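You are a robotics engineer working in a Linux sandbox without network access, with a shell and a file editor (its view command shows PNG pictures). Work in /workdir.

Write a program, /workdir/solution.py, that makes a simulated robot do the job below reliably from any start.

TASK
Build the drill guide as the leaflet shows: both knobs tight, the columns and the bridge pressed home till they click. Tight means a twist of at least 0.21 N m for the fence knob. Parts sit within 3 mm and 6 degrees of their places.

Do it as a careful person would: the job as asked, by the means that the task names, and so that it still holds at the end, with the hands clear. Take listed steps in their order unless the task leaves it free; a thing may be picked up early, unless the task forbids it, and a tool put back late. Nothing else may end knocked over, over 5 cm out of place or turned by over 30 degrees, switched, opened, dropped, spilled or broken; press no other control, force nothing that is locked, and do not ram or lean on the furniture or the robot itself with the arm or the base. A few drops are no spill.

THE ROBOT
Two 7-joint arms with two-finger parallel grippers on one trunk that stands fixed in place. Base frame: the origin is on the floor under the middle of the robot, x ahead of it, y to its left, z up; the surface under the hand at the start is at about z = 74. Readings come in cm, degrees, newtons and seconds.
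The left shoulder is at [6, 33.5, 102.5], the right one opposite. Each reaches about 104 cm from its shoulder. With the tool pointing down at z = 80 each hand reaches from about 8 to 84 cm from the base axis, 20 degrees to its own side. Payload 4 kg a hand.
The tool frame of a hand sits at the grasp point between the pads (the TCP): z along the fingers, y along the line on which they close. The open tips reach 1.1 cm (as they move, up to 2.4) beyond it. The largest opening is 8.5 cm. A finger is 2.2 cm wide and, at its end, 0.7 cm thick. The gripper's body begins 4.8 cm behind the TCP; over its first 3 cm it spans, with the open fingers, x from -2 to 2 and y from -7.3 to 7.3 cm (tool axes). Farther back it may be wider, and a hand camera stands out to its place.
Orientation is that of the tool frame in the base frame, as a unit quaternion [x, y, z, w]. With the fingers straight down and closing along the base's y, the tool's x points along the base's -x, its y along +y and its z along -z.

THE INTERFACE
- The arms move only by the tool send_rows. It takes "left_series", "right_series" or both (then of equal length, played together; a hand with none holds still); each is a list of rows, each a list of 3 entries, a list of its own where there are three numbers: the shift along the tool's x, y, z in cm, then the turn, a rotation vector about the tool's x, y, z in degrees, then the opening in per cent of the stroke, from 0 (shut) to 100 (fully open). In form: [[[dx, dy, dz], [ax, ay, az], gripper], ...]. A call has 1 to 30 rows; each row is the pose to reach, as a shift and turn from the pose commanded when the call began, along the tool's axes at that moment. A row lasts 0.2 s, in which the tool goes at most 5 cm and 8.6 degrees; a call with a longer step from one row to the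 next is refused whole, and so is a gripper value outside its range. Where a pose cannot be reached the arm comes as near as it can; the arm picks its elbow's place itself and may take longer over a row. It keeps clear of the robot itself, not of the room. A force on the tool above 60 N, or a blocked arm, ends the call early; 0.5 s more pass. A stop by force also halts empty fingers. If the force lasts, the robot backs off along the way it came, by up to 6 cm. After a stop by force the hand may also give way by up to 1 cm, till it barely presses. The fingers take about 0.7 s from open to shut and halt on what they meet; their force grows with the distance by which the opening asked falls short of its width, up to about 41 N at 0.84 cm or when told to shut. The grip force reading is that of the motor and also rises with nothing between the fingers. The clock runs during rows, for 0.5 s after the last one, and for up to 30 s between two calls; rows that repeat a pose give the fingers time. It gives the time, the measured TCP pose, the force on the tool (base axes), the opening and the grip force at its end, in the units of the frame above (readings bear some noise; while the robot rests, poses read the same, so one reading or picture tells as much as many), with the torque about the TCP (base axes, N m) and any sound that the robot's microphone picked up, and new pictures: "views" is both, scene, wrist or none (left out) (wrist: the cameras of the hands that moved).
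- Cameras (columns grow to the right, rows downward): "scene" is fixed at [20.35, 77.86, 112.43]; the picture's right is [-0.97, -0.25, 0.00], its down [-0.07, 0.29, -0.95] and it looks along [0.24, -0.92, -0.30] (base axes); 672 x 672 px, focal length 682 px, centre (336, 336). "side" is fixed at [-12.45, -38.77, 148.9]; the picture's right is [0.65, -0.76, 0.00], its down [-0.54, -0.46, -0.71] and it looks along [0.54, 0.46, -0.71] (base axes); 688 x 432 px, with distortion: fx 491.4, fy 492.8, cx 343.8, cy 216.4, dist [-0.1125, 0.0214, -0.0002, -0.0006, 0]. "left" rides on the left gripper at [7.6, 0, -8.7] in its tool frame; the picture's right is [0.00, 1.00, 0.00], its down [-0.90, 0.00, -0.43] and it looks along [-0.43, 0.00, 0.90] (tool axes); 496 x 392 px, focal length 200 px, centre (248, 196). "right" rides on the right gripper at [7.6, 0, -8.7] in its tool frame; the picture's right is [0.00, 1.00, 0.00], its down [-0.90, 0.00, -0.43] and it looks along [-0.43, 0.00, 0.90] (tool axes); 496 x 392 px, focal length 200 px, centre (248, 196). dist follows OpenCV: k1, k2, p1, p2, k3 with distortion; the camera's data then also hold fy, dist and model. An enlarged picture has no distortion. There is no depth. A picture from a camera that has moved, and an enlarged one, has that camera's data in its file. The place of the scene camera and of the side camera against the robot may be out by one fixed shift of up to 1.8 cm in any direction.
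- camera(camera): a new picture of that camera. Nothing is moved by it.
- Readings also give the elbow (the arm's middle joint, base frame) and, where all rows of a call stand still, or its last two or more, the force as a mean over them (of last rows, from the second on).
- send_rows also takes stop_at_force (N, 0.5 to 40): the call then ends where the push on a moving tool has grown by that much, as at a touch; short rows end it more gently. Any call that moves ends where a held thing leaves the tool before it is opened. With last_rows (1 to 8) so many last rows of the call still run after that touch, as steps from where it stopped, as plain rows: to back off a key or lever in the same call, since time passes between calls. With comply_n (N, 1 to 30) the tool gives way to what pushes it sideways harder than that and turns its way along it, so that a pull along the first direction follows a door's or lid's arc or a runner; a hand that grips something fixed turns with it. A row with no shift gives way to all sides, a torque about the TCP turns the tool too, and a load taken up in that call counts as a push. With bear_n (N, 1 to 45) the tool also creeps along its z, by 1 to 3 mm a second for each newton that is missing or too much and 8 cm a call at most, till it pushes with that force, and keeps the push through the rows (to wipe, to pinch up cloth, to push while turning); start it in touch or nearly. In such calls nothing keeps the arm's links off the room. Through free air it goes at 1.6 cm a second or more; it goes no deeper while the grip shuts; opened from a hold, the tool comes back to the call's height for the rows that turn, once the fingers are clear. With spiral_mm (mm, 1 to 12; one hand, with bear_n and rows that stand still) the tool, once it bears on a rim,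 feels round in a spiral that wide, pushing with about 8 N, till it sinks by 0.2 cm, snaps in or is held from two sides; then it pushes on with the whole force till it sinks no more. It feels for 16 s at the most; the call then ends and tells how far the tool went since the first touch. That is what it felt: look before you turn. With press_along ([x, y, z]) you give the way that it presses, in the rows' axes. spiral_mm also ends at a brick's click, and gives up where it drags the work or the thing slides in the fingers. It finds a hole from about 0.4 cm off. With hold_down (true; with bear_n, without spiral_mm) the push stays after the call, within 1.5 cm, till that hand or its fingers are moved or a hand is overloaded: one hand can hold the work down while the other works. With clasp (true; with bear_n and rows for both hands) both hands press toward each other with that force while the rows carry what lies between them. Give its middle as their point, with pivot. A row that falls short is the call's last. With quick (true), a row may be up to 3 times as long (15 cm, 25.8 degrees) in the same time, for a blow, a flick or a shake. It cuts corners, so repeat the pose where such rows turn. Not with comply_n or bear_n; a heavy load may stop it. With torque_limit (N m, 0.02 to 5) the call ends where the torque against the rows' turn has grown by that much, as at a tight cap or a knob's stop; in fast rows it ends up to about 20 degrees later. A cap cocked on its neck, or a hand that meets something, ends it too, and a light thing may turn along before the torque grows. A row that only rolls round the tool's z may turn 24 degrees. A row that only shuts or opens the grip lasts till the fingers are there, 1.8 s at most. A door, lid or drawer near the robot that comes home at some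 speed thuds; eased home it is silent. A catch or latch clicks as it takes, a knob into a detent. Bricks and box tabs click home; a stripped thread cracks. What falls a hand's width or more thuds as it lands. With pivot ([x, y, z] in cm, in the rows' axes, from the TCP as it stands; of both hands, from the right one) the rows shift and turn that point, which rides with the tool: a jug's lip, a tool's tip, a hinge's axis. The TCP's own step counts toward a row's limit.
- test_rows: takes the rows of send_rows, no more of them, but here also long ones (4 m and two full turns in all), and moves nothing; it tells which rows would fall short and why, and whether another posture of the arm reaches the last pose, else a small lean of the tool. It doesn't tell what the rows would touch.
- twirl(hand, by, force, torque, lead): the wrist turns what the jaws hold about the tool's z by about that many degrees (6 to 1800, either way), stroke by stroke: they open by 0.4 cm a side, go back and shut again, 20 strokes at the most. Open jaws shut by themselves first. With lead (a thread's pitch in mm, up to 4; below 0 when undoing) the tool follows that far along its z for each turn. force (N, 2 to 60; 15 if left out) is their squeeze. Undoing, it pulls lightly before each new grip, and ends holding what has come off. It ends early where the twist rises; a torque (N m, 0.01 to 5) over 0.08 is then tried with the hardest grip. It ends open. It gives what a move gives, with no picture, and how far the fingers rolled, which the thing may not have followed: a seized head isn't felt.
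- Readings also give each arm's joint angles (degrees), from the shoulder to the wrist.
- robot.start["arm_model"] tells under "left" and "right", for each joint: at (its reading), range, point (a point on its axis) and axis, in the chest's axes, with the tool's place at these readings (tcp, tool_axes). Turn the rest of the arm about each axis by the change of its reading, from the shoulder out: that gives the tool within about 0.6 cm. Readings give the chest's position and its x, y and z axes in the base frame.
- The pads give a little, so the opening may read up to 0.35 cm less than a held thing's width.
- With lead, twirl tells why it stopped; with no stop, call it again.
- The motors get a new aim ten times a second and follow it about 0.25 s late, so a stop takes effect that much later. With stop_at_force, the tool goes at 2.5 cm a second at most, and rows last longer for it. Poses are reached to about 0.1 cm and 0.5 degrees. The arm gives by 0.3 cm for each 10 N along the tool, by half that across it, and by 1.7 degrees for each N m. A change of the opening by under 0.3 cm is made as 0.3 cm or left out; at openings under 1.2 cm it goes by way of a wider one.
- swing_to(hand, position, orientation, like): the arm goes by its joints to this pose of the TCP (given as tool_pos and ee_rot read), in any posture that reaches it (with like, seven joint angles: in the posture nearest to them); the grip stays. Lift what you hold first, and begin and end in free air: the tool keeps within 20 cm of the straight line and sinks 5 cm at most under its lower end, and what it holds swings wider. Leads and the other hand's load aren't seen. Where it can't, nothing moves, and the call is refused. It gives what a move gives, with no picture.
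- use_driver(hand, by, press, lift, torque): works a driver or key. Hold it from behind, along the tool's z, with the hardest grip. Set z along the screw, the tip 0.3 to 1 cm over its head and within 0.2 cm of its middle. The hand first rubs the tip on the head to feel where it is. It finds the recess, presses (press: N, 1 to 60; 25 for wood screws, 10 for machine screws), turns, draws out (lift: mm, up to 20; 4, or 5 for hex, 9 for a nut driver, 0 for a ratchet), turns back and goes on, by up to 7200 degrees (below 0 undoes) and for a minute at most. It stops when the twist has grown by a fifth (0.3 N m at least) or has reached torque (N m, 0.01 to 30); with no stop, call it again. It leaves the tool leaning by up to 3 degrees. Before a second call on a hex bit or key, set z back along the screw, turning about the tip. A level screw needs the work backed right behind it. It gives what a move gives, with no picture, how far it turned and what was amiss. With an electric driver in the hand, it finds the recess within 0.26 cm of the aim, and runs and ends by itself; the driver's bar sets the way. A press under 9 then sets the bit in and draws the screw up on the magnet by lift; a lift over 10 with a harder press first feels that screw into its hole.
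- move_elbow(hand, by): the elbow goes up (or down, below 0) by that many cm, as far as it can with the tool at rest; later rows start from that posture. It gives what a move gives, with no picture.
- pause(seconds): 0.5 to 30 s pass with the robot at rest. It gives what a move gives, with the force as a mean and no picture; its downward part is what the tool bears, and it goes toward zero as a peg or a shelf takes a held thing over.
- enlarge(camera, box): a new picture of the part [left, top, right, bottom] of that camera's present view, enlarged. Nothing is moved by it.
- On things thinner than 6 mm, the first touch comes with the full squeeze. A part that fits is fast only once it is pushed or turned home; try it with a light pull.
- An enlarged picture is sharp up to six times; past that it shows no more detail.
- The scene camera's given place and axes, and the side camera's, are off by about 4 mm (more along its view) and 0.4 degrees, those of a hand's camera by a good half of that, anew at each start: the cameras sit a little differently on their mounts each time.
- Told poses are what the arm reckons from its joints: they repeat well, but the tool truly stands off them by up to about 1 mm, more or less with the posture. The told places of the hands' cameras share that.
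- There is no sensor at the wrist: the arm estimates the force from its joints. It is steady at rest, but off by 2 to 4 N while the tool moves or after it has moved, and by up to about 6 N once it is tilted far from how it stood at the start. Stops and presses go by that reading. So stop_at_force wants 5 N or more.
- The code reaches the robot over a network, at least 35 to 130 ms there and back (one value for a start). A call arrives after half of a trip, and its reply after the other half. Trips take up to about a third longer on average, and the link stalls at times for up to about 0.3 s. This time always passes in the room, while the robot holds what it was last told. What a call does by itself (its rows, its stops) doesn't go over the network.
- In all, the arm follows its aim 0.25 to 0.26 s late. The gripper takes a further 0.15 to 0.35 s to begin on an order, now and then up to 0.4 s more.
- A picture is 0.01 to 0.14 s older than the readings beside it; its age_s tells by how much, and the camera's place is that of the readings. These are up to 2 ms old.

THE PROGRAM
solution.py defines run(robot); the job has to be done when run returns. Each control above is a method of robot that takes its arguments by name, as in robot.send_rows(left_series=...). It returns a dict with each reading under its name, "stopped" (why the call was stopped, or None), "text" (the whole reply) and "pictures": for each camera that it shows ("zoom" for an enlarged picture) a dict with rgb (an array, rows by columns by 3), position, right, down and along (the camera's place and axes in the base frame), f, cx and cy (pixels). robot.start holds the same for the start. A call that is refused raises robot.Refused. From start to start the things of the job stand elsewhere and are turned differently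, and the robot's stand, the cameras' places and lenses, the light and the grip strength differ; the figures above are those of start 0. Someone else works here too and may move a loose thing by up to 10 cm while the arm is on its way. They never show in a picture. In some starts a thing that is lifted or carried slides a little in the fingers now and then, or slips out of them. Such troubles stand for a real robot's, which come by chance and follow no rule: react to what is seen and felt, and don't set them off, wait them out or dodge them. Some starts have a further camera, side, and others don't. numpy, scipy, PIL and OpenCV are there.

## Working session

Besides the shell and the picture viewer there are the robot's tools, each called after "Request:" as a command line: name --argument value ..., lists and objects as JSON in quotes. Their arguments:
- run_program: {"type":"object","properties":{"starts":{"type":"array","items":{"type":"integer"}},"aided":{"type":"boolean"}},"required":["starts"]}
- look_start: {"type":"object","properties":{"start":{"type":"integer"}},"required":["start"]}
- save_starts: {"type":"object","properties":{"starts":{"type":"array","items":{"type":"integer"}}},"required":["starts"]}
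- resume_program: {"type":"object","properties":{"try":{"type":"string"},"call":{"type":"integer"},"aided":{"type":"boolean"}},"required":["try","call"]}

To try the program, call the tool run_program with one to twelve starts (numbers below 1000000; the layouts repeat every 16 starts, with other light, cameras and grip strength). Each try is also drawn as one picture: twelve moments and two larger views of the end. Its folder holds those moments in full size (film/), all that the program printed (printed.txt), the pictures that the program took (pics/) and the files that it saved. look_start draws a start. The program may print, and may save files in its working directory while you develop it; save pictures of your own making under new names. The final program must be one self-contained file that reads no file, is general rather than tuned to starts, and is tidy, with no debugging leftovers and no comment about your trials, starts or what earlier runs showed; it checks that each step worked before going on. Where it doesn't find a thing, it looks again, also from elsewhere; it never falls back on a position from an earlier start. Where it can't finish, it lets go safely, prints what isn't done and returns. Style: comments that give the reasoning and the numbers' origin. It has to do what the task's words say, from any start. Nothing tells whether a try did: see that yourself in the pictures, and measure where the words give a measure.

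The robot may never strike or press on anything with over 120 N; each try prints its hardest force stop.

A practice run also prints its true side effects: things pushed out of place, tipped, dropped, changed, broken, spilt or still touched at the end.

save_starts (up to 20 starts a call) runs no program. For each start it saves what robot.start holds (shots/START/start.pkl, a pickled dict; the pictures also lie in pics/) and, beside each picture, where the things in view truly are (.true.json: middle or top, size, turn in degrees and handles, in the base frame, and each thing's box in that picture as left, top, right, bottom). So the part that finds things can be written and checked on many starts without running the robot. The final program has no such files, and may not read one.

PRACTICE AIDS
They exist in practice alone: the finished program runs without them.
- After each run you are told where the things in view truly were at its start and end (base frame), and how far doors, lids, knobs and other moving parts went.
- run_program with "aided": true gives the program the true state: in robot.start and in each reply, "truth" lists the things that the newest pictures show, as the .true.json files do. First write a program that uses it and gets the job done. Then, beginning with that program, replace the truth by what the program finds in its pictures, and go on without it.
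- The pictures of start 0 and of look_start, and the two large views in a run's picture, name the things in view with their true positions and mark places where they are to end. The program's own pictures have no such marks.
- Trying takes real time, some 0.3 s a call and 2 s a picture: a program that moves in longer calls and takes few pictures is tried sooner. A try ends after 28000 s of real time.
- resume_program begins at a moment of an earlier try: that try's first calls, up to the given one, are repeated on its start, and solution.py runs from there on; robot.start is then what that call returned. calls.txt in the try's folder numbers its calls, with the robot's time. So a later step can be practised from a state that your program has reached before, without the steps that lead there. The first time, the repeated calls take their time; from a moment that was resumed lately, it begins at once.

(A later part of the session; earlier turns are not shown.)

```bash
cd /workdir/dev; cat e_arm.py
```

```text
# ---------------------------------------------------------------------------
# The arms
# ---------------------------------------------------------------------------

DOWN = np.diag([-1.0, 1.0, -1.0])  # the tool pointing down and closing along y
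# The hand camera in the tool's frame, as the robot's description gives it (columns: right, down, along).
CAMERA = pose([7.6, 0, -8.7], np.array([[0, 1, 0], [-0.902, 0, -0.4314], [-0.4314, 0, 0.902]]).T)
FOCAL, PICTURE = 200.0, np.array([496, 392])
STROKE = 8.5
UPPER_ARM, FOREARM, WRIST = 42.1, 31.45, 30.95  # from the joints' points in robot.start["arm_model"]


def tip_of(width):
    """How far the finger tips reach past the TCP: 2.4 nearly shut and 1.1 open, as they swing on links."""
    return 2.4 - 5.7 * (1 - np.sqrt(1 - ((width / 2 - 0.6) / 5.7) ** 2))


def finger_boxes(width, gap):
    """The fingers in the tool's frame, as pictures show them, swept from a width to `gap` more on each side."""
    tip, inner, outer = tip_of(width), width / 2, width / 2 + gap
    spans = [(1.1, inner, outer + 0.75, tip - 3.75, tip),  # pad: half thickness, from and to in y, from and to in z
             (0.8, inner, outer + 1.35, tip - 3.9, tip - 0.65),  # its back
             (1.4, inner + 0.1, outer + 1.3, tip - 6.2, tip - 3.8),  # its joint
             (1.8, inner + 0.1, outer + 1.2, -7, tip - 6.1),  # inner link
             (0.85, outer, outer + 3.3, tip - 6.2, tip - 4.3),  # knuckle
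             (0.6, outer, min(outer + 4.8, 7.3), -9, tip - 6)]  # outer link
    return [box(-half, half, s * y0, s * y1, z0, z1) for half, y0, y1, z0, z1 in spans for s in (-1, 1)]


# Behind the fingers: palm, hinges, plug, camera and its bracket, a second module, the wrist.
HAND_BODY = [box(-1.25, 1.25, -4.3, 4.3, -10.3, -4.8), box(-2, 2, -3, 3, -8.7, -6.8),
             box(-5.4, -2.9, -1.4, 1.4, -12, -8.3), box(6.4, 9.9, -1.3, 1.3, -11.6, -8.3),
             box(3.7, 7, -1, 1, -12.5, -10.2), box(3, 7, -4.6, 4.6, -16.2, -13.7),
             disc(7.7, -22, -10.1), disc(9.5, -36, -22)]


def lattice(prisms, step):
    """Points on the surfaces of boxes, with their corners, and of discs about the z axis."""
    points = []
    for s in prisms:
        half = s.core + s.radius
        spans = [(s.centre[k] - half[k], s.centre[k] + half[k]) for k in (0, 1)] + [(s.z0, s.z1)]
        axes = [np.linspace(a, b, int(np.ceil((b - a) / (step * (2 if s.radius else 1)))) + 1) for a, b in spans]
        p = np.array(list(itertools.product(*axes)))
        p = p[((p == p.min(0)) | (p == p.max(0))).any(1)]
        if s.radius:
            p[:, :2] *= np.minimum(1, s.radius / np.maximum(norm(p[:, :2]), 0.1))[:, None]
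        points.append(p)
    return np.vstack(points)


BODY_POINTS = lattice(HAND_BODY, 1.3)


@functools.lru_cache(None)
def finger_points(width, gap):
    boxes = finger_boxes(width, gap)
    return np.vstack([lattice([b], 0.6 if k < 4 else 1.0) for k, b in enumerate(boxes)])


@functools.lru_cache(None)
def gripper(width):
    """What of the gripper stands in its camera's view."""
    return Shape(finger_boxes(width, 0) + HAND_BODY[:2])


class Trouble(Exception):
    """A step did not go as planned; the text says what was seen or felt."""


# Pictures that show nothing of use leave a fit without edges, which numpy or OpenCV then refuses.
FAILURES = Trouble, ValueError, IndexError, cv2.error


@contextlib.contextmanager
def reported():
    """For a step whose failure is no reason to stop."""
    try:
        yield
    except FAILURES as trouble:
        print(f"  {trouble}")


def aimed(lean, spin):
    """The tool's rotation when it is spun about its axis and then leant (a level rotation vector)."""
    return rot(lean) @ rot_z(spin) @ DOWN


def lean_and_spin(R):
    leant = rot_between(-UP, R[:, 2])
    return rotvec(leant), yaw_of(leant.T @ R @ DOWN)


def leg(a, b, winding=0, bow=1, step=3.5, turn=8.0):
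    """Poses after a up to b, a row apart.

    winding: extra turns about the tool's axis. With a bow over 1, the tool stands more upright midway.
    """
    (lean_a, spin_a), (lean_b, spin_b) = lean_and_spin(a[:3, :3]), lean_and_spin(b[:3, :3])
    spin = wrap(spin_b - spin_a) + 360 * winding
    shift = b[:3, 3] - a[:3, 3]
    count = int(max(norm(shift) / step, np.hypot(spin, norm(lean_b - lean_a)) / turn)) + 1
    while True:
        part = np.arange(count + 1)[:, None] / count
        turns = aimed((1 - part) ** bow * lean_a + part ** bow * lean_b, spin_a + part[:, 0] * spin)
        if norm(rotvec(np.swapaxes(turns[:-1], 1, 2) @ turns[1:])).max() <= turn:
            return list(pose(a[:3, 3] + part * shift, turns)[1:])
        count += 1


class Rig:
    """The robot and its latest readings."""

    def __init__(self, robot):
        self.robot, self.reading = robot, dict(robot.start)
        self.clicks = 0

    def call(self, name, **arguments):
        try:
            reply = getattr(self.robot, name)(**arguments)
        except self.robot.Refused as reason:
            raise Trouble(f"the robot refused a move ({reason})") from reason
        self.reading.update(reply)
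        self.clicks += sum(line.count("snap") + line.count("click")
                           for line in reply["text"].splitlines() if line.startswith("heard"))
        return reply


class Hand:
    """One arm with its gripper and camera."""

    def __init__(self, rig, name):
        self.rig, self.name, self.side = rig, name, 1 if name == "left" else -1
        model = rig.reading["arm_model"][name]
        self.shoulder = np.add(rig.reading["chest position"], np.array(model["point"][1]) @ rig.reading["chest axes"])
        self.aim = self.pose()  # the pose last commanded, from which the next rows count
        self.opening = STROKE
        self.lens = Lens()
        self.rest = pose([45, 50 * self.side, 102], aimed([0, 0, 0], 110 * self.side))  # clear of the board
        self.held = None  # a Part, with its pose in the tool's frame
        self.held_width, self.source = 0.0, None  # the opening on it, and the pose from which it was taken
        self.balks = 0  # how many moves have fallen short since it last got all the way somewhere
        self.mishaps = []  # poses in which it has failed at the step in hand

    def read(self, what):
        return np.array(self.rig.reading[f"{self.name}_{what}"], float)

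    def pose(self):
        return pose(self.read("tool_pos"), Rotation.from_quat(self.read("ee_rot")).as_matrix())

    def width(self):
        return float(self.read("gripper_width"))

    # -- what the arm can reach

    def elbow_circle(self, tools):
        """The wrist, and the centre and two radii (up, outward) of the circle on which the elbow lies."""
        wrist = tools[..., :3, 3] - WRIST * tools[..., :3, 2]
        reach, way = norm(wrist - self.shoulder)[..., None], unit(wrist - self.shoulder)
        along = (UPPER_ARM ** 2 - FOREARM ** 2 + reach ** 2) / (2 * reach)
        radius = np.sqrt(np.maximum(UPPER_ARM ** 2 - along ** 2, 1e-3))
        return (wrist, self.shoulder + along * way,
                radius * unit(UP - way * way[..., 2:]), radius * unit(np.cross(UP, way)) * self.side)

    def swivel(self):
        """How far the elbow now stands outward from its highest place."""
        _, centre, up, out = self.elbow_circle(self.pose())
        arm = self.read("elbow") - centre
        return np.degrees(np.arctan2(arm @ out, arm @ up))

    def joints(self, tools, swivel):
        """Joints 4 to 7 (elbow and wrist), the ones that come to their ends over a table."""
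        wrist, centre, up, out = self.elbow_circle(tools)
        elbow = centre + up * np.cos(np.radians(swivel)) + out * np.sin(np.radians(swivel))
        upper, fore, z = unit(elbow - self.shoulder), unit(wrist - elbow), tools[..., :3, 2]
        hinge, knuckle = unit(np.cross(upper, fore)), unit(np.cross(fore, z))
        return (angle_about(upper, fore, hinge), angle_about(hinge, knuckle, fore) * self.side,
                angle_about(fore, z, knuckle), angle_about(knuckle, -tools[..., :3, 1], z) * self.side)

    def leeway(self, tools):
        """Degrees to spare at the tightest joint. The arm picks its own elbow, so two places are tried."""
        wrist, centre, up, _ = self.elbow_circle(tools)
        # The shoulder is singular where the upper arm stands upright, so that has to lean forward.
        forward = (unit(centre + up - self.shoulder) * unit((wrist - self.shoulder) * [1, 1, 0])).sum(-1)
        # The wrist also has to stay in front of the trunk, and some 20 cm from the other arm at rest.
        ahead, across = wrist[..., 0] - self.shoulder[0], -self.side * wrist[..., 1]
        spare = 2 * np.minimum.reduce([np.degrees(np.arcsin(forward)) - 4, ahead - 3, np.minimum(ahead, 30) - across])
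        for swivel in (5, 30):
            j4, j5, j6, j7 = self.joints(tools, swivel)
            # The ends are 145, 175, 117 and 175. A stretched elbow or wrist is singular, and a wrist that is bent
            # upward nearly stretches on its way there. By swinging its elbow the arm gains some 45 degrees of roll,
            # so the last joint never quite rules a pose out.
            bent = j6 * np.sin(np.radians(np.maximum(abs(j5), 90)))
            spare = np.minimum.reduce([spare, 140 - j4, j4 - 18, 113 - j6, bent - 20, (190 - abs(j7)) / 4])
        return spare

    def distrust(self, tools):
        """A cost for poses within 12 cm and some 50 degrees of one that has failed: the next try goes another way."""
        return sum(2 * ramp(norm(norm(tools[..., :3, :3] - T[:3, :3])), 1.2, 0.2) * (norm(tools[..., 3] - T[:, 3]) < 12)
                   for T in self.mishaps)

    def strain(self, path):
        """A cost for a path from here that winds the wrist up, takes a joint to its end, or is long."""
        j7 = self.joints(np.vstack([self.pose()[None], path]), 15)[3]
        roll = abs(np.unwrap(np.append(self.read("joint angles")[6], j7), period=360)[-1])
        return roll + 10 * max(3 - self.leeway(path[1:]).min(), 0) + len(path) / 10

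    # -- moving

    def play(self, poses, openings=None, **options):
        """Sends poses as rows. Tells whether they all ran."""
        openings = [self.opening] * len(poses) if openings is None else openings
        for first in range(0, len(poses), 30):
            steps = inv(self.aim) @ np.array(poses[first:first + 30])
            rows = [[T[:3, 3].tolist(), rotvec(T[:3, :3]).tolist(), float(np.clip(100 * w / STROKE, 0, 100))]
                    for T, w in zip(steps, openings[first:])]
            reply = self.rig.call("send_rows", **{f"{self.name}_series": rows}, **options)
            self.aim, self.opening = poses[first + len(rows) - 1], openings[first + len(rows) - 1]
            cut = bool(reply["stopped"]) or "out of reach" in reply["text"]
            if cut or "bear_n" in options:
                self.aim = self.pose()
            if cut:
                return False
        return True

    def fly(self, poses, openings=None):
        """Plays poses through free air and makes sure that the tool got there."""
        arrived = self.play(poses + poses[-1:], openings and openings + openings[-1:])
        self.check_hold()
        if not arrived:
            self.mishaps.append(poses[-1])
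            self.balks += 1
            raise Trouble(f"the {self.name} hand stopped on its way ({self.rig.reading['stopped'] or 'out of reach'})")
        # After a press the robot's own aim differs from ours; in free air the tool's pose shows it.
        if not near(self.pose(), self.aim, 0.25, 1.2):
            self.aim = self.pose()
            self.play(leg(self.aim, poses[-1]) + poses[-1:])

    def cruise(self, poses, openings):
        """Flies a long way. As the tool rolls the elbow wanders, so it is put back up after the move.

        Where a stray elbow could stretch the wrist and flip it over, this is done every few rows.
        """
        bend = min(self.joints(np.array(poses), swivel)[2].min() for swivel in range(-60, 91, 30))
        rows, stray = (5, 35) if bend < 15 else (len(poses), 50)
        balks = self.balks
        try:
            for first in range(0, len(poses), rows):
                self.fly(poses[first:first + rows], openings[first:first + rows])
                if abs(self.swivel() - 10) > stray:
                    self.rig.call("move_elbow", hand=self.name, by=25)
                    self.fly([self.aim])
        except Trouble:
            if self.balks > balks:
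                self.retrace(poses)
            raise
        self.balks = 0

    def retrace(self, poses):
        """Backs out of a dead end, some rows along the way by which it came."""
        reached = norm(norm((np.array(poses) - self.aim) * [20, 20, 20, 1])).argmin()  # 3 degrees count as 1 cm
        self.play(leg(self.aim, poses[reached]) + poses[max(reached - 8, 0):reached][::-1])

    def is_flipped(self):
        """Whether the wrist has passed through straight: it then has to roll to its ends to point down."""
        return self.read("joint angles")[5] < -5

    def is_wound(self):
        """Whether the upper arm has passed through upright: the shoulder is then inside out and near its ends."""
        _, tilt, twist = self.read("joint angles")[:3]
        return tilt < 0 or abs(twist) > 120

    def swing(self, goal):
        """Takes the arm by its joints to a pose, in its plain posture."""
        self.rig.call("swing_to", hand=self.name, position=goal[:3, 3].tolist(), like=[0, 20, 0, 90, 0, 70, 45],
                      orientation=Rotation.from_matrix(goal[:3, :3]).as_quat().tolist())
        self.aim, self.balks = self.pose(), 0

    def climb(self, height):
        """Rises to a height; failing that, it tries with the tool coming upright. Tells whether it got there."""
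        for R in (self.aim[:3, :3], aimed([0, 0, 0], lean_and_spin(self.aim[:3, :3])[1])):
            if self.aim[2, 3] < height - 1:
                self.play(leg(self.aim, pose([*self.aim[:2, 3], height], R)))
        return self.aim[2, 3] >= height - 1

    def go(self, goal):
        self.fly(leg(self.aim, goal))

    def feel(self, goal, step=0.3, force=6.0):
        """Goes slowly toward the goal. Tells whether it got there without a touch.

        The force reading may jump in free air, so a touch counts once it has come twice at the same place.
        """
        stop = np.full(3, np.inf)
        for _ in range(4):
            arrived = self.play(leg(self.aim, goal, step=step, turn=2.0), stop_at_force=force)
            self.check_hold()
            if arrived or norm(self.aim[:3, 3] - stop) < 0.12:
                break
            stop = self.aim[:3, 3]
        return arrived

    def press(self, force, **options):
        """Pushes along the tool for two seconds."""
        self.play([self.aim] * 10, bear_n=force, **options)

    def has_lost(self):
        return self.held is not None and self.width() < self.held_width - 0.6

    def check_hold(self):
        if self.has_lost():
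            raise Trouble(f"the {self.held.kind.name} has left the fingers")

    def jaws(self, opening):
        self.play([self.aim], [opening])

    # -- looking

    def view(self, picture):
        return View(picture, self.lens, [(gripper(round(self.width(), 1)), self.pose())])

    def snap(self, box):
        return self.view(self.rig.call("enlarge", camera=self.name, box=[int(v) for v in box])["pictures"]["zoom"])

    def look(self, points):
        """A picture enlarged on the given points."""
        q = apply(inv(self.pose() @ CAMERA @ self.lens.mount), points)
        pixels = np.clip(PICTURE / 2 + FOCAL * q[:, :2] / np.maximum(q[:, 2:], 1), 0, PICTURE)
        low, high = pixels.min(0), pixels.max(0)
        size = PICTURE * np.clip(((high - low) / PICTURE).max(), 1 / 6, 1)  # no more detail past six times
        corner = np.clip((low + high - size) / 2, 0, PICTURE - size)
        return self.snap(np.append(corner, corner + size))


def viewpoint(eye, target, spin):
    """The tool's pose that has the camera at `eye` and the target in the part clear of the fingers."""
    R = aimed(rotvec(rot_between(-UP, unit(target - eye))), spin)
    return pose(eye - R @ CAMERA[:3, 3], R)


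def around(points, margin):
    """The points, spread by a margin every way."""
    return (np.reshape(points, (-1, 1, 3)) + margin * np.vstack([np.eye(3), -np.eye(3)])).reshape(-1, 3)
```

```bash
cd /workdir/dev; cat f_plan.py g_knob.py
```

```text
# ---------------------------------------------------------------------------
# Planning: how to take a part, where to look from, which way to go
# ---------------------------------------------------------------------------

class Space:
    """The bench as height maps, widened sideways by several margins."""

    def __init__(self, bench, without=()):
        self.grid, self.bench, self.heights = bench.grid, bench, bench.heights(without)
        self.maps = {}

    def lift(self, tools, points, margin):
        """How far each tool pose must rise for the points that ride on it to clear the bench."""
        if margin not in self.maps:
            self.maps[margin] = cv2.dilate(self.heights, disc_kernel(margin / self.grid.step)).ravel()
        lifts = [np.zeros(0)]
        for first in range(0, len(tools), 500):
            at = apply(tools[first:first + 500], points)
            lifts.append((self.maps[margin][self.grid.cells(at)] - at[..., 2]).max(-1))
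        return np.concatenate(lifts)

    def shortfall(self, tools, width, gap, care=1.0):
        """How far each pose lies too low for the gripper. The pictures place things to about 1 mm."""
        return np.maximum(self.lift(tools, finger_points(width, gap), 0.15 * care) + 0.12 * care,
                          self.lift(tools, BODY_POINTS, 0.6 * care) + 0.5 * care)

    def crowding(self, tools, width, gap):
        """A cost for poses that clear their neighbours only narrowly."""
        return (0.6 * (self.lift(tools, finger_points(width, gap), 0.6) > -0.1)
                + 0.6 * (self.lift(tools, BODY_POINTS, 2.0) > -1))

    def backed_off(self, tool, width, gap, least=3.0):
        """The tool drawn back along its axis till the way straight up is free: a part may overhang the fingers."""
        tools = tool @ pose(-np.outer(np.arange(least, 12, 0.5), UP))
        return tools[(self.shortfall(tools, width, gap, 0.5) <= 0).argmax()]

    def room(self, level):
        """For each cell, how far the bare surface at that level reaches round it."""
        bare = (abs(self.heights - level) < 0.05).astype(np.uint8)
        return cv2.distanceTransform(bare, cv2.DIST_L2, 5) * self.grid.step

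    def headroom(self, tools, hand):
        """The rise after which a hand and its load may travel: low, since a load may slip, but well clear."""
        points = np.vstack([finger_points(0.0, STROKE / 2), BODY_POINTS])
        if hand.held:
            points = np.vstack([points, apply(hand.held.T, spread(hand.held.kind.shape.skin()[0], 600))])
        lowest = apply(tools, points)[..., 2].min(-1)
        room = 3.0 if hand.held else 1.5  # a load may slide down in the fingers
        # The springs, 6 tall, are the tallest of the small things that might stand where they weren't seen.
        return np.maximum(self.lift(tools, points, 2.0) + room, self.bench.floor.max() + 7.0 - lowest)


def route(space, hand, goal):
    """Poses to the goal: up as far as needed, across, and down. Also gives the number of those that rise."""
    def across(winding, bow):
        path = np.array([hand.aim] + leg(hand.aim, goal, winding, bow))
        z = ndimage.maximum_filter1d(path[:, 2, 3] + np.maximum(space.headroom(path, hand), 0), 3)
        path[:, 2, 3] = np.minimum(np.maximum.accumulate(z), np.maximum.accumulate(z[::-1])[::-1])
        return path

    level = min((across(winding, bow) for winding in (0, -1, 1) for bow in (1, 3)), key=hand.strain)
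    poses = leg(hand.aim, level[0]) if level[0, 2, 3] > hand.aim[2, 3] + 0.05 else []
    rising = len(poses)
    for a, b in zip(level, list(level[1:]) + [goal]):
        poses += leg(a, b, step=4.5, turn=8.3) if not near(a, b, 0.01, 0.1) else []
    return poses or [goal], rising


def lookouts(space, hand, target, radius, count, others):
    """Poses from which the hand's camera sees a place from different sides, in a handy order."""
    nearest = max(17.0, 2.2 * radius)
    # The fingers hide what lies more than 33 degrees inward from the tool's axis.
    inward = max(33 - np.degrees(np.arcsin(radius / nearest)), 8)
    tools, ways = [], []
    for azimuth, lean in itertools.product(range(0, 360, 20), (4, 18)):
        way = rot_z(azimuth) @ rot([0, inward + lean, 0]) @ UP
        R = rot_z(azimuth) @ rot([0, lean, 0]) @ rot_z(180) @ DOWN
        farther = pose(target + np.outer(nearest + np.arange(0, 18, 2), way) - R @ CAMERA[:3, 3], R)
        tools += list(farther[space.headroom(farther, hand) <= 0][:1])
        ways += [way] * (len(tools) - len(ways))
    tools, ways = np.reshape(tools, (-1, 4, 4)), np.reshape(ways, (-1, 3))
    eyes, chosen = (tools @ CAMERA)[:, :3, 3], []
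    marks = around(target + 0.3 * UP, 0.3 * radius)[:5]
    hidden = [np.any([shape.hides(apply(inv(T), marks), apply(inv(T), eye), 0.2, 0.5) for shape, T in others], 0).mean()
              if others else 0 for eye in eyes]
    cost = 0.04 * norm(eyes - target) + 3 * np.array(hidden) + ways[:, 2] + hand.distrust(tools)
    cost[hand.leeway(tools) < 3] = np.inf
    roll, now = hand.joints(tools, 15)[3], hand.read("joint angles")[6]
    while len(chosen) < count and np.isfinite(cost).any():
        best = (cost + abs(roll - now) / 250).argmin()
        chosen.append(tools[best])
        apart, now = norm(ways - ways[best]), roll[best]
        cost = np.where(apart > 0.25, cost + 3 * ramp(apart, 1.0, 0.2), np.inf)
    return chosen


class Grasps:
    """All the ways to hold a kind of part: the tool's pose in the part's frame, the width, and a cost."""

    def __init__(self, kind, shift):
        """shift: the share of a step by which the table's angles are moved, to make further tables."""
        self.kind, rows = kind, []
        depths, sides = (0.05, 0.22, 0.38, 0.6, 0.9, 1.4, 2.0), (0, -0.45, 0.45, -0.8, 0.8, -1.1, 1.1)
        ways = itertools.product(kind.grips, np.arange(-172.5, 181, 7.5) + 7.5 * shift[0], depths, sides)
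        for style, ((centre, width, band, azimuths, extra), slant, depth, side) in enumerate(ways):
            # The line along which a pad meets the part, and the length of it that lies well on the pad.
            R, tip = rot([0, slant, 0]) @ DOWN, tip_of(width)
            held = np.array([side, 0, tip - depth])
            x, _, z = (held + np.outer(np.linspace(-0.5, 0.5, 21) * band, R[2])).T
            contact = band * np.mean((abs(x) < 1.05) & (z < tip - 0.1) & (z > tip - 3.6))
            if contact > 0.44:
                cost = 1.5 * (1 - min(contact, 2.5) / min(band, 2.5)) + 0.8 * abs(side) + extra
                turns = rot_z(np.array(azimuths) - 90.0 + 15 * shift[1] * (azimuths is ANY_WAY)) @ R
                rows += [(tool, width, cost, style) for tool in pose(centre - turns @ held, turns)]
        self.tools, self.widths, self.costs, self.styles = (np.array(column) for column in zip(*rows))
        self.checked = {}

    def fits(self, index):
        """Whether the gripper clears the part itself, also as it comes and goes."""
        if index not in self.checked:
            points = np.vstack([finger_points(self.widths[index] + 0.3, 0.75), BODY_POINTS])
            points = apply(self.tools[index], np.vstack([points - back * UP for back in (0, 1, 2.5)]))
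            points = points[norm(points - self.kind.shape.centre) < self.kind.shape.reach + 0.2]
            self.checked[index] = not len(points) or self.kind.shape.distance(points, False).min() > 0.08
        return self.checked[index]


grasps_of = functools.lru_cache(None)(Grasps)

# A hand takes a part by a grasp, its pads opened `gap` on each side, and lets it go `drop` above a goal.
Plan = collections.namedtuple("Plan", "cost hand grasp width gap goal drop", defaults=(None, 0.0))
NO_WAY = Plan(np.inf, None, None, 0, 0)
RELEASE_GAP = 0.4
SQUEEZES = (0.8, 1.0, 0.0), (0.35, 1.0, 0.7), (0.3, 0.5, 2.0), (0.25, 0.0, 3.5)  # gap, share of the margins, cost


def awkwardness(hand, tools):
    """A cost for leaning and for joints near their ends, at a pose and above it; endless out of reach."""
    lean = 180 - tilt_of(tools)
    spare = np.minimum(hand.leeway(tools), hand.leeway(shifted(tools, 12 * UP)))
    cost = lean / 60 + (lean / 45) ** 2 + ramp(spare, 10, 0) + 2 * ramp(-hand.side * tools[..., 1, 3], 10, 30)
    cost += 1.5 * ramp(-tools[..., 2, 0], 0.5, 0.85)  # from underneath, the camera sees little
    return np.where((spare > 0) & (lean < 78), cost + hand.distrust(tools), np.inf)


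def ways_to_take(space, kind, T, hands, shift=(0, 0)):
    """Yields the grasps by which a hand can take the part where it lies, roughly best first.

    hands: (hand, extra cost). Clearance is slow to check, so it is checked in batches as they are wanted.
    """
    grasps = grasps_of(kind, shift)
    tools = T @ grasps.tools
    index = np.flatnonzero((tilt_of(tools) > 117) & (abs(tools[:, 2, 1]) < 0.45))  # downward, the pads near level
    costs = np.array([grasps.costs[index] + awkwardness(hand, tools[index]) + extra for hand, extra in hands])
    order = np.argsort(costs, axis=None)[:np.isfinite(costs).sum()]
    given = set()
    for first in range(0, len(order), 240):
        which, place = np.unravel_index(order[first:first + 240], costs.shape)
        left, plans = np.ones(len(place), bool), []
        for (gap, care, extra), width in itertools.product(SQUEEZES, np.unique(grasps.widths)):
            fit = np.flatnonzero(left & (grasps.widths[index[place]] == width))
            for back in (0, 3):
                fit = fit[space.shortfall(tools[index[place[fit]]] @ pose(-back * UP), width, gap, care) <= 0]
            left[fit] = False
            total = costs[which[fit], place[fit]] + extra + space.crowding(tools[index[place[fit]]], width, gap)
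            plans += [(cost, h, i, gap) for cost, h, i in zip(total, which[fit], index[place[fit]])]
        for cost, h, i, gap in sorted(plans):
            # Round a round part, grasps that differ only in their way to close serve a goal alike.
            key = h, grasps.styles[i] if kind.round else i
            if key not in given and grasps.fits(i):
                given.add(key)
                yield Plan(cost, hands[h][0], grasps.tools[i], grasps.widths[i], gap)


def way_to_bring(space, takes, goals, may_drop):
    """The best of the takes together with the best of the goals that its grasp allows, or None."""
    best = None
    for plan in takes:
        bound = np.inf if best is None else best.cost
        if plan.cost > bound + 0.5:
            break
        tools = goals @ plan.grasp
        costs = plan.cost + awkwardness(plan.hand, tools)
        index = np.argsort(costs)[:min(48, (costs < bound).sum())]
        drop = np.zeros(len(index))
        for back in (0, 3):
            drop = np.maximum(drop, space.shortfall(tools[index] @ pose(-back * UP), plan.width, RELEASE_GAP))
            index, drop = index[drop <= may_drop], drop[drop <= may_drop]
        crowding = space.crowding(shifted(tools[index], np.outer(drop, UP)), plan.width, RELEASE_GAP)
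        costs = costs[index] + crowding + 0.15 * np.sqrt(drop)
        if len(index) and costs.min() < bound:
            best = plan._replace(cost=costs.min(), goal=goals[index[costs.argmin()]], drop=drop[costs.argmin()])
    return best


def variants(kind, T):
    """The poses that are as good as T: a round part may be spun, a reversible one turned over."""
    poses = T @ pose(R=rot_z(np.arange(0, 360, 15.0))) if kind.round else T[None]
    return np.vstack([poses, poses @ pose(kind.height * UP, rot([180, 0, 0]))]) if kind.reversible else poses


def free_spots(space, radius, count):
    """The most open places on the board."""
    board, points, spots = space.bench.floor.max(), space.grid.points(), []
    room = space.room(board)
    while len(spots) < count and room.max() > radius:
        spots.append(points.reshape(-1, 3)[room.argmax()])
        room[norm(points - spots[-1]) < 5] = 0
    return np.reshape(spots, (-1, 3)) + board * UP


def plan_for(bench, part, goal, may_drop, hands):
    """The best plan to bring a part to its goal, and whether it gets there.

    One grasp can turn a part by some 100 degrees at the most, and a cramped place may allow only a poor
    one. Then the plan is to lay it down in the open, in the way that makes the next grasp easy.
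    """
    kind, space = part.kind, Space(bench, [part])
    goals, skin = variants(kind, goal), kind.shape.skin()[0]
    takes = ways_to_take(space, kind, part.T, hands)
    if next(ways_to_take(space, kind, part.T, hands), NO_WAY).cost > 4:  # cramped: every degree counts
        finer = itertools.product((0, 1 / 3, 2 / 3), (0, 0.25, 0.5, 0.75))
        takes = iter(sorted((plan for shift in finer for plan in ways_to_take(space, kind, part.T, hands, shift)),
                            key=lambda plan: plan.cost))

    def again():
        nonlocal takes
        takes, copy = itertools.tee(takes)
        return copy

    direct = way_to_bring(space, again(), goals, may_drop)
    if direct and direct.cost < 6.5:
        return direct, True
    choices = [(direct.cost + 2, direct, True)] if direct else []
    for rest in kind.stops:
        if tilt_of(rest) > tilt_of(part.T) + 25:
            continue
        lying = pose(-rest @ kind.middle * [1, 1, 0] - (skin @ rest[2]).min() * UP, rest)
        for spot in free_spots(space, 2.5, 3):
            poses = pose(spot, rot_z(np.arange(0, 360, 15.0))) @ lying
            poses = poses[space.lift(poses, skin[::4], 0.6) < 0.05]
            if kind.round and abs(rest[2, 2]) < 0.5:
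                poses = np.reshape([variants(kind, T) for T in poses], (-1, 4, 4))
            plan = way_to_bring(space, again(), poses, 0.15)
            if plan:
                then = way_to_bring(space, ways_to_take(space, kind, plan.goal, hands), goals, may_drop)
                choices.append((plan.cost + (then.cost if then else 20 + tilt_of(rest) / 10), plan, False))
    return min(choices, key=lambda c: c[0])[1:] if choices else (None, False)


def pressing_poses(space, hand, spots, leans):
    """Poses with the shut finger tips on one of the spots, the tool leant by one of the leans, and their costs."""
    turns = np.array([aimed(lean, spin) for lean in leans for spin in range(0, 360, 20)])
    tips = tip_of(0) * turns[:, :, 2] * [1, 1, 0]
    tips[:, 2] = (turns[:, 2] @ finger_points(0.0, 0.0).T).min(1)
    tools = np.vstack([pose(spot - tips, turns) for spot in spots])
    costs = awkwardness(hand, tools) + space.crowding(shifted(tools, 0.3 * UP), 0.0, 0.0)
    return tools, np.where(space.shortfall(tools, 0.0, 0.0) > 0, np.inf, costs)


def plan_drag(bench, part, hands):
    """How to draw a part that can't be gripped into the open with a finger tip: the hand, its pose, the shift."""
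    space, points = Space(bench, [part]), spread(apply(part.T, part.kind.shape.skin()[0]), 300)
    top = np.append(part.middle[:2], points[norm((points - part.middle)[:, :2]) < 1.3, 2].max())
    room = np.maximum(space.room(bench.floor.max()), space.room(bench.table)).ravel()
    shifts = (np.arange(1.5, 9.1, 0.5)[:, None, None] * rot_z(np.arange(0, 360, 15.0))[:, :, 0]).reshape(-1, 3)
    paths = points + (np.linspace(0, 1, 7)[:, None, None] * shifts)[:, :, None]
    # What it lies against counts as a snag from the outset; on the way there may be no more of them.
    snags = (space.heights.ravel()[space.grid.cells(paths)] > paths[..., 2] + 0.3).mean(-1)
    merits = np.minimum(room[space.grid.cells(paths[-1])], 2.0).min(-1) - 0.08 * norm(shifts)
    merits -= 30 * (snags.max(0) - snags[0])
    if part.kind in (FENCE, BRIDGE):  # standing on edge, they are drawn so as to topple right side up
        merits -= 2 * (1 + unit(shifts) @ part.T[:3, 2]) * norm(part.T[:2, 2])
    leans = [0 * UP] + [rot_z(azimuth) @ [0, lean, 0] for lean in (15, 30, 45) for azimuth in range(0, 360, 30)]
    starts = [(hand, *pressing_poses(space, hand, [top + 0.2 * UP], leans)) for hand in hands]
    choices = []
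    while len(choices) < 20 * len(hands) and merits.max() > -3:
        shift = shifts[merits.argmax()]
        merits[norm(shifts - shift) < 1.1] = -np.inf
        then = next(ways_to_take(space, part.kind, shifted(part.T, shift), [(hand, 0) for hand in hands]), NO_WAY)
        for hand, tools, costs in starts:
            clear = [space.shortfall(shifted(tools, share * shift), 0.0, 0.0) <= 0 for share in (1 / 3, 2 / 3, 1)]
            costs = np.where(np.all(clear, 0), costs + awkwardness(hand, shifted(tools, shift)), np.inf)
            cost = costs.min() + min(then.cost, 8) + 0.02 * len(choices) + 0.15 * norm(shift)
            choices.append((cost, hand, tools[costs.argmin()], shift))
    if not any(np.isfinite(choice[0]) for choice in choices):
        raise Trouble(f"the {part.kind.name} lies where the fingers can't get at it")
    return min(choices, key=lambda c: c[0])[1:]


# ---------------------------------------------------------------------------
# Screwing a knob down
# ---------------------------------------------------------------------------

KNOB_WIDTH = 2.8
RUN_DOWN = 2080  # degrees: a knob goes 0.6 cm down a 1 mm thread, so it meets the fence after 2160
LONG_STROKE, SHORT_STROKE = 260, 60  # the wrist has some 270 degrees to give


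class Spinner:
    """A hand that stands upright over a knob and turns it in strokes of the wrist."""

    def __init__(self, hand, seat):
        # With the tips 0.8 over the fence, the pads cover the knob's head all the way down.
        tools = pose(seat + (0.8 + tip_of(KNOB_WIDTH)) * UP, aimed([0, 0, 0], np.arange(0, 360, 5.0)))
        self.first = tools[abs(hand.side * hand.joints(tools, 15)[3] + 135).argmin()]  # the wrist wound back
        self.hand, self.angle, self.opening = hand, 0.0, KNOB_WIDTH + 2 * RELEASE_GAP

    def at(self, angle, down=0.0):
        return shifted(self.first @ pose(R=rot_z(angle)), -down * UP)

    def roll(self, end, stride=23.0, down=0.0, **options):
        """Rolls the tool to an angle. Tells whether it got there."""
        angles = np.linspace(self.angle, end, max(int(np.ceil(abs(end - self.angle) / stride)), 1) + 1)[1:]
        arrived = self.hand.play([self.at(angle, down) for angle in angles], **options)
        self.angle = end if arrived else (rotvec(self.first[:3, :3].T @ self.hand.aim[:3, :3])[2] + 40) % 360 - 40
        return arrived

    def shut(self):
        self.hand.jaws(0.0)
        if abs(self.hand.width() - KNOB_WIDTH) > 0.4:
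            raise Trouble("the knob is not between the fingers")

    def open(self):
        self.hand.jaws(self.opening)

    def long_stroke(self, angle):
        """Turns a knob that runs free. Tells whether it did so all the way."""
        self.roll(0)
        self.shut()
        # 0.45 cm of give in the arm bears down with some 10 N: the thread takes, and the base stays.
        self.hand.play([self.at(0, 0.2), self.at(0, 0.4)])
        free = self.roll(angle, down=0.45, torque_limit=0.28)
        self.open()
        self.hand.play([self.at(self.angle)])
        return free

    def twist_at(self, angle):
        """The twist read at an angle. It has a bias of up to 0.15 N m, and each reading errs afresh by 0.07."""
        if not self.roll(angle):
            raise Trouble("the wrist stopped on the knob")
        return self.hand.read("moment")[2]

    def short_stroke(self, start, bias):
        """Turns step by step till the knob stands firm, well over the 0.21 N m that count as tight.

        On the fence the twist grows by 0.1 N m in 10 degrees. A weak grip gives way at about 0.4 N m: the pads
        then climb from the flats of the twelve-sided head onto its corners, which are 0.1 cm farther apart.
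        """
        twists, widths = [], [self.hand.width()]
        for angle in start + np.arange(5, SHORT_STROKE + 1, 5):
            twists.append(self.twist_at(angle) - bias)
            widths.append(self.hand.width())
            climbed = widths[-1] - min(widths) > 0.06 and np.sort(twists)[-3:].sum() > 3 * 0.25
            if climbed or twists[-1] > 0.45:
                return True
        return False

    def finish(self, start):
        """Tightens till two strokes in a row end firm: the twist may also peak where the knob first meets the fence."""
        idle, firm = [], 0
        for _ in range(20):
            self.roll(start + SHORT_STROKE)
            idle += [self.twist_at(start + share * SHORT_STROKE) for share in (0.8, 0.6, 0.4, 0.2, 0)]
            self.shut()
            firm = firm + 1 if self.short_stroke(start, np.mean(idle)) else 0
            self.open()
            if firm == 2:
                return
        raise Trouble("the knob doesn't come tight")


def steadying_pose(bench, hand, busy):
    """A pose with the shut finger tips just over the base's plate, clear of the other hand's `busy` poses."""
    spots = apply(bench.base, [(4.8, 6.5 * hand.side, PLATE + 0.3), (-1.6, 7.5 * hand.side, PLATE + 0.3)])
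    leans = [rot_z(hand.side * azimuth) @ [0, lean, 0] for lean in (12, 22, 32) for azimuth in (45, 90, 135)]
    tools, costs = pressing_poses(Space(bench), hand, spots, leans)
    points = np.vstack([finger_points(0.0, 0.0), BODY_POINTS])
    other = Shape(finger_boxes(KNOB_WIDTH, RELEASE_GAP) + HAND_BODY)
    for tool in tools[np.argsort(costs)[:np.isfinite(costs).sum()]]:
        swept = np.vstack([apply(tool, points) + rise * UP for rise in (0, 6, 12, 18)])
        if all(other.distance(apply(inv(T), swept), False).min() > 2.5 for T in busy):
            return tool
    raise Trouble("the other hand finds no room to hold the base")
```

```bash
cd /workdir/dev; sed -n 1,300p g_job.py
```

```text
# ---------------------------------------------------------------------------
# The job
# ---------------------------------------------------------------------------

TABLE = 74.0  # from the task; a touch on the base corrects it
COLUMN_TOP, CARRIAGE_AT = PLATE + COLUMN.height, np.array([1.5, 0, 5.6])  # the carriage rests on the springs
LUG_TOP = CARRIAGE_AT + LUG_AT + 8.2 * UP
KNOB_START = 3.0  # where a knob stands on the first turn of its thread
SURE = 0.3  # from close by, parts score 0.4 to 0.8 and things mistaken for them under 0.25
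SEATED = 0.35  # in its place, and so in plain view, a part scores over 0.4
SWING_HEIGHT = 33.0  # the guide stands 20 over the table, and in a swing of the arm the tool may sink by 5 and tilt
HOVER = 1.3  # room under a part over its place, also for one that has slid in the fingers


class Step:
    """A part goes to `at` on the base.

    entry: its height where it first meets what it goes into or onto; mouths: where they meet.
    may_drop: how far above its place it may be let go, being guided from there.
    """

    def __init__(self, kind, at, entry, mouths, may_drop=0.0):
        self.kind, self.seat, self.entry, self.may_drop = kind, pose(at), entry, may_drop
        self.mouths = np.reshape(mouths, (-1, 3))
        self.start = shifted(self.seat, (KNOB_START - at[2]) * UP) if kind is KNOB else self.seat
        self.midway = (self.start + self.seat) / 2

    def has(self, T):
        """Whether a pose on the base is the part's place, to the task's 3 mm and 6 degrees, screwed down or not."""
        offs = [off_seat(self.kind, T, place) for place in (self.start, self.midway, self.seat)]
        return any(shift < 0.3 and turn < 6 for shift, turn in offs)


COLUMN_TOPS = [at + COLUMN_TOP * UP for at in COLUMN_AT]
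# The leaflet's steps 2 to 9; step 1, the base, lies ready. Of two places the one farther from the rack comes first.
STEPS = [
    Step(FENCE, (-4.8, 0, PLATE - 1.0), STUD - 1.0, [at + STUD * UP for at in STUD_AT]),
    Step(BUSH, BUSH_AT + (PLATE - 1.1) * UP, PLATE, BUSH_AT + PLATE * UP, 0.55),
    *[Step(KNOB, at + (PLATE + 1.2) * UP, STUD, at + STUD * UP) for at in STUD_AT],
    *[Step(COLUMN, at + PLATE * UP, BOSS, at + BOSS * UP) for at in COLUMN_AT],
    *[Step(SEAT, at + BOSS * UP, COLUMN_TOP, at + COLUMN_TOP * UP, 8.0) for at in COLUMN_AT],
    *[Step(SPRING, at + (BOSS + SEAT.height) * UP, COLUMN_TOP, at + COLUMN_TOP * UP, 6.0) for at in COLUMN_AT],
    Step(CARRIAGE, CARRIAGE_AT, COLUMN_TOP - 5.2, COLUMN_TOPS, 1.0),
    Step(RING, COLUMN_AT[0] + LUG_TOP * UP, COLUMN_TOP, COLUMN_TOPS[0], 2.5),
    Step(STOP, LUG_TOP - 4.5 * UP, LUG_TOP[2], LUG_TOP, 2.0),
    Step(BRIDGE, (1.5, 0, COLUMN_TOP - 1.0), COLUMN_TOP, COLUMN_TOPS),
]
LEVEL = (0.02, 0.02)  # the base lies flat: its slack in degrees about x and y


def family_of(kind):
    return next(family for family in FAMILIES if kind in family)


def off_seat(kind, T, seat):
    """How far a part is from a place, in cm and degrees, spins and turnings that change nothing aside."""
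    shift = norm(apply(T, kind.middle) - apply(seat, kind.middle))
    if not kind.round:
        return shift, norm(rotvec(seat[:3, :3].T @ T[:3, :3]))
    tilt = tilt_of(inv(seat) @ T)
    return shift, min(tilt, 180 - tilt) if kind.reversible else tilt


class Job:
    def __init__(self, robot):
        self.rig, self.bench = Rig(robot), Bench(TABLE)
        self.hands = [Hand(self.rig, name) for name in ("left", "right")]
        self.active = self.hands[0]
        self.views = []  # the latest close views of the part that is next
        self.misses = []  # parts, as they were seen, that the fingers then failed to get
        self.lost_at = {}  # for a kind of part, where one was missed last
        self.turned = 0  # how far the knob that was put on last has been run down

    # -- getting about

    def fly_to(self, hand, goal, opening=None):
        if (hand.balks > 1 or hand.is_flipped()) and hand.climb(self.high_rest(hand)[2, 3]):
            with reported():
                hand.swing(self.high_rest(hand))
        poses, rising = route(Space(self.bench), hand, goal)
        # The fingers open only once they are up and clear.
        later = hand.opening if opening is None else opening
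        hand.cruise(poses, [hand.opening] * rising + [later] * (len(poses) - rising))

    def high_rest(self, hand):
        """The place of rest, so high that the hand and its load clear the guide in a swing."""
        hang = 2 * hand.held.kind.radius if hand.held else 0
        return pose([*hand.rest[:2, 3], self.bench.table + SWING_HEIGHT + max(hang - 6, 0)], hand.rest[:3, :3])

    def park(self, hand):
        if not near(hand.aim, hand.rest, 2, 20):
            self.fly_to(hand, hand.rest)

    def travel(self, hand, goal, opening=None):
        for other in self.hands:
            if other is not hand:
                self.park(other)
        self.active = hand
        if hand.is_wound():
            self.fly_to(hand, self.high_rest(hand))
            hand.swing(hand.aim)
        self.fly_to(hand, goal, opening)

    def look_at(self, target, radius, count=2, without=()):
        """Pictures of a place from different sides, by the hand that is at work unless it is across the board."""
        space, others, views = Space(self.bench), self.bench.bodies(without), []
        for hand in sorted(self.hands, key=lambda h: -h.side * target[1] - 20 * (h is self.active)):
            for tool in lookouts(space, hand, target, radius, count - len(views), others) if len(views) < count else ():
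                self.travel(hand, tool)
                views.append(hand.look(around(target, radius)))
        return views

    # -- the first look round

    def station(self, hand, eye, target, spin):
        """Brings the camera to a place given from the base, or as near to it as the arm's reach allows."""
        centre = self.bench.base[:3, 3]
        tools = np.array([viewpoint(centre + eye + [ahead, 0, 0], centre + target, spin)
                          for ahead in sorted(range(-28, 17, 2), key=abs)])
        self.travel(hand, tools[(hand.leeway(tools) > 0).argmax()])

    def base_view(self, hand):
        corners = [(x, y, z) for x in (-7, 7) for y in (-9.5, 9.5) for z in (0, 3)]
        return hand.look(self.bench.base[:3, 3] + corners)

    def overview(self, hand):
        """Pictures of the hand's half of the bench from three sides, and of the base from the same places."""
        wide, of_base, s = [], [], hand.side
        for eye, target, spin in (((-15, 14 * s, 33), (-2, 17 * s, 0), 90), ((12, 10 * s, 31), (8, 14 * s, 0), 180),
                                  ((-3, 30 * s, 33), (0, 16 * s, 0), 265)):
            self.station(hand, np.array(eye), np.array(target), spin * s)
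            # The part of the picture above the fingers, in two halves for twice the detail.
            wide += [hand.snap([0, 0, 256, 232]), hand.snap([240, 0, 496, 232])]
            of_base.append(self.base_view(hand))
        return wide, of_base

    def touch_base(self, hand):
        """The height of the board, felt on the base's plate between bush hole and edge."""
        spot = apply(self.bench.base, [4.2, 0, PLATE]) + tip_of(0) * UP
        self.travel(hand, self.upright_over(hand, spot + 1.5 * UP), 0.0)
        if hand.feel(shifted(hand.aim, -3 * UP), 0.15):
            raise Trouble("the fingers did not meet the base")
        return hand.pose()[2, 3] - tip_of(0) - PLATE

    def upright_over(self, hand, point):
        """A pose with the tool straight down at a point, spun as little as is handy from where it is."""
        spins = np.arange(-180, 180, 15.0)
        tools = pose(point, aimed([0, 0, 0], lean_and_spin(hand.aim[:3, :3])[1] + spins))
        crowded = Space(self.bench).shortfall(tools, 0.0, 0.0) > 0
        return tools[(awkwardness(hand, tools) + abs(spins) / 300 + 5 * crowded).argmin()]

    def survey(self):
        """Finds the base, trues the cameras on it, and lists the parts and what stands round them."""
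        bench = self.bench
        wide = [hand.view(self.rig.call("camera", camera=hand.name)["pictures"][hand.name]) for hand in self.hands]
        if bench.find_base(wide) < 0.15:
            raise Trouble("the base is not in sight")
        of_base = []
        for hand in sorted(self.hands, key=lambda h: abs(h.pose()[1, 3] - bench.base[1, 3])):
            # Until the bench is mapped, the hands keep above the height of the columns in their rack.
            bench.clutter[:] = bench.base[2, 3] + COLUMN.height
            bench.clutter[norm(bench.grid.points()[..., :2] - bench.base[:2, 3]) < 18] = 0
            views = self.overview(hand)
            wide, of_base = wide + views[0], of_base + views[1]
            for eye, spin in (((3, 3 * hand.side, 21), 220), ((-7, -3 * hand.side, 20), 50)):
                self.station(hand, np.array(eye), UP, spin * hand.side)
                of_base.append(self.base_view(hand))
            board = bench.base[:3, 3] + Grid((-16, -26), (12, 26), 1.0).points().reshape(-1, 3)
            seen = [sample(v.rgb, v.project(board[v.shows(board)])[None])[0] for v in views[0]]
            hand.lens.gains = (BOARD_RGB / np.median(np.vstack(seen), 0)).astype(np.float32)
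        bench.find_base(wide)
        bench.base, borne = calibrate(of_base, bench.base, 0.3)
        if borne < 0.3:
            raise Trouble("the views of the base don't agree")
        bench.base[2, 3] = self.touch_base(self.active)
        bench.base, _ = calibrate(of_base, bench.base, 0.005)
        if not bench.find_board(wide):
            raise Trouble("the parts board is not in sight")
        bench.find_clutter(wide)
        bench.loose = []
        for family in FAMILIES:
            bench.find_parts(family, wide)

    def seek_base(self):
        """Looks for the base from high up, turning the cameras to several parts of the bench."""
        for hand, y in itertools.product(self.hands, (15, -5)):
            self.travel(hand, viewpoint(np.array([38, y * hand.side, 114]), np.array([48, 0, TABLE]), 180 * hand.side))
            if self.bench.find_base([hand.snap([0, 0, 496, 392])]) >= 0.15:
                return

    # -- finding things afresh

    def measure_guide(self, views, shift, turn, others=()):
        """Fits the base and what is on it, if it has moved by no more than this. Tells whether it was found."""
        guide, slack = Guide(self.bench.built), (shift, shift, 0.01, *LEVEL, turn)
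        others = list(others) + self.bench.fixed + [part.body for part in self.bench.loose]
        T, _ = settle(guide, self.bench.base, views, slack, others)
        T, borne = fit_pose(guide, T, views, slack, others, prior=self.bench.base)
        if borne > 0.28:
            self.bench.base = T
        return borne > 0.28

    def find_guide(self):
        """Measures the base anew, wherever it has been pushed or turned to."""
        bench, before = self.bench, self.bench.base
        views = self.look_at(before[:3, 3] + 2 * UP, 11)
        if not self.measure_guide(views, 0.6, 4.0):
            views += self.look_at(before[:3, 3], 19)
            if not (bench.find_base(views) and self.measure_guide(views, 0.6, 4.0)):
                bench.base = before
                raise Trouble("the base is not to be seen")

    def inspect(self, suspect, seat, count):
        """Looks closely at what was taken for a part. Gives the part, or its look-alike, that fits best there."""
        bench, kind = self.bench, suspect.kind
        self.views = self.look_at(suspect.middle, kind.radius + 2.5, count, [suspect])
        bench.loose.remove(suspect)
        grid = Grid(suspect.middle - kind.radius - 3, suspect.middle + kind.radius + 3, 0.2)
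        guesses = [suspect.T]
        if norm((suspect.middle - bench.base[:3, 3])[:2]) < 11:  # it may have fallen onto the base, or into place
            guesses += [shifted(suspect.T, PLATE * UP), seat]
        found = [part for rival in family_of(kind) if bench.missing(rival)
                 for part in Search(bench, rival, self.views, grid).places(likely=guesses if rival is kind else ())[:3]]
        for part in found:  # a fit is doubtful where the fingers found nothing, or where another part fitted better
            rivals = self.misses + [other for other in bench.loose if other.score > part.score]
            part.score *= 0.7 ** sum(part.overlaps(other) for other in rivals)
        return max(found + [Part(kind, suspect.T, FAINT)], key=lambda p: p.score + 0.05 * (p.kind is kind))

    def confirm(self, suspect, seat):
        """Inspects a suspect, and again if the fit is poor or off centre: it may have been only partly in sight."""
        part = self.inspect(suspect, seat, 2)
        for good in (PLAIN, 0.0):
            if part.score > FAINT and (part.score < good or norm(part.middle - suspect.middle) > 1.5):
                self.bench.loose.append(part)
                suspect, part = part, self.inspect(part, seat, 3)
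        return part

    def sweep(self, kind):
        """Yields pictures in which to seek a lost part: of the whole bench, then piece by piece from close by."""
        yield sum((self.overview(hand)[0] for hand in self.hands), [])
        pieces = apply(self.bench.board, list(itertools.product((-15, 2, 19), range(-36, 37, 18), [0])))
        for piece in sorted(pieces, key=lambda p: norm(p - self.lost_at.get(kind, self.bench.base[:3, 3]))):
            yield self.look_at(piece, 13)

    def locate(self, kind, seat):
        """A loose part of the kind, just seen from close by. It looks wider and wider for one that is gone."""
        bench, rejected, sweep = self.bench, [], self.sweep(kind)
        for _ in range(60):
            suspects = [part for part in bench.loose if part.kind is kind]
            if not suspects:
                views = next(sweep, None)
                if views is None:
                    break
                bench.find_parts(family_of(kind), views, rejected)
                continue
            suspect = min(suspects, key=lambda p: norm(p.middle - bench.base[:3, 3]) + 30 * (p.score < SURE))
            part = self.confirm(suspect, seat)
            if part.score > SURE:
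                bench.loose.append(part)
                if part.kind is kind:
                    return part
                continue
            rejected.append(part)
            if suspect.score > SURE:  # it was there: someone has moved it, by 10 cm at most, or it has rolled
                self.lost_at[kind] = np.append(suspect.middle[:2], bench.floor.max() + 1)
                bench.find_parts(family_of(kind), self.look_at(self.lost_at[kind], 13 + kind.radius / 2, 3), rejected)
        # Nothing fits well anywhere, so the fingers try the best of the doubtful ones.
        part = max([p for p in rejected if p.kind is kind], key=lambda p: p.score, default=None)
        if part is None or part.score < 0.6 * SURE:
            raise Trouble(f"no {kind.name} is to be seen")
        bench.loose.append(part)
        self.views = []
        return part

    # -- taking and putting

    def take(self, part, plan):
        hand, kind, opening = plan.hand, part.kind, plan.width + 2 * plan.gap
        # It stops with the tips short of the part, to look whether the part is still there.
        skin = apply(inv(plan.grasp), kind.shape.skin()[0])
        top = skin[(abs(skin[:, 0]) < 2) & (abs(skin[:, 1]) < 4), 2].min()
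        short = np.clip(tip_of(plan.width) - top + 1.5, 3, 7)
        self.travel(hand, Space(self.bench).backed_off(part.T @ plan.grasp, plan.width, plan.gap, short), opening)
        view, others = hand.look(around(part.middle, kind.radius + 1)), self.bench.bodies([part])
        # Either its edges or its colour may tell: metal looks dull from some sides, and a coil has no clean edge.
        slack = (0.15, 0.15, 0.1, 2, 2, 2)
        if (fit_pose(kind.shape, part.T, [view], slack, others)[1] < 0.5
                and scored(kind, part.T, [view], others, slack).score < 0.4 * min(part.score, 0.5)):
            raise Trouble(f"the {kind.name} is no longer where it was seen")
        views = [view] + [v for v in self.views if v.lens is hand.lens]
        part.T, _ = fit_pose(kind.shape, part.T, views, (0.15, 0.15, 0.04, 1, 1, 2), others, reaches=(0.15, 0.1, 0.07))
        tool = part.T @ plan.grasp
        hand.go(tool @ pose(-3 * UP))
        if not hand.feel(tool, 0.4):
            if norm(hand.pose()[:3, 3] - tool[:3, 3]) > 0.4:
                raise Trouble(f"the fingers met something on their way to the {kind.name}")
            hand.go(hand.aim @ pose(-0.08 * UP))
        hand.jaws(0.0)
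```

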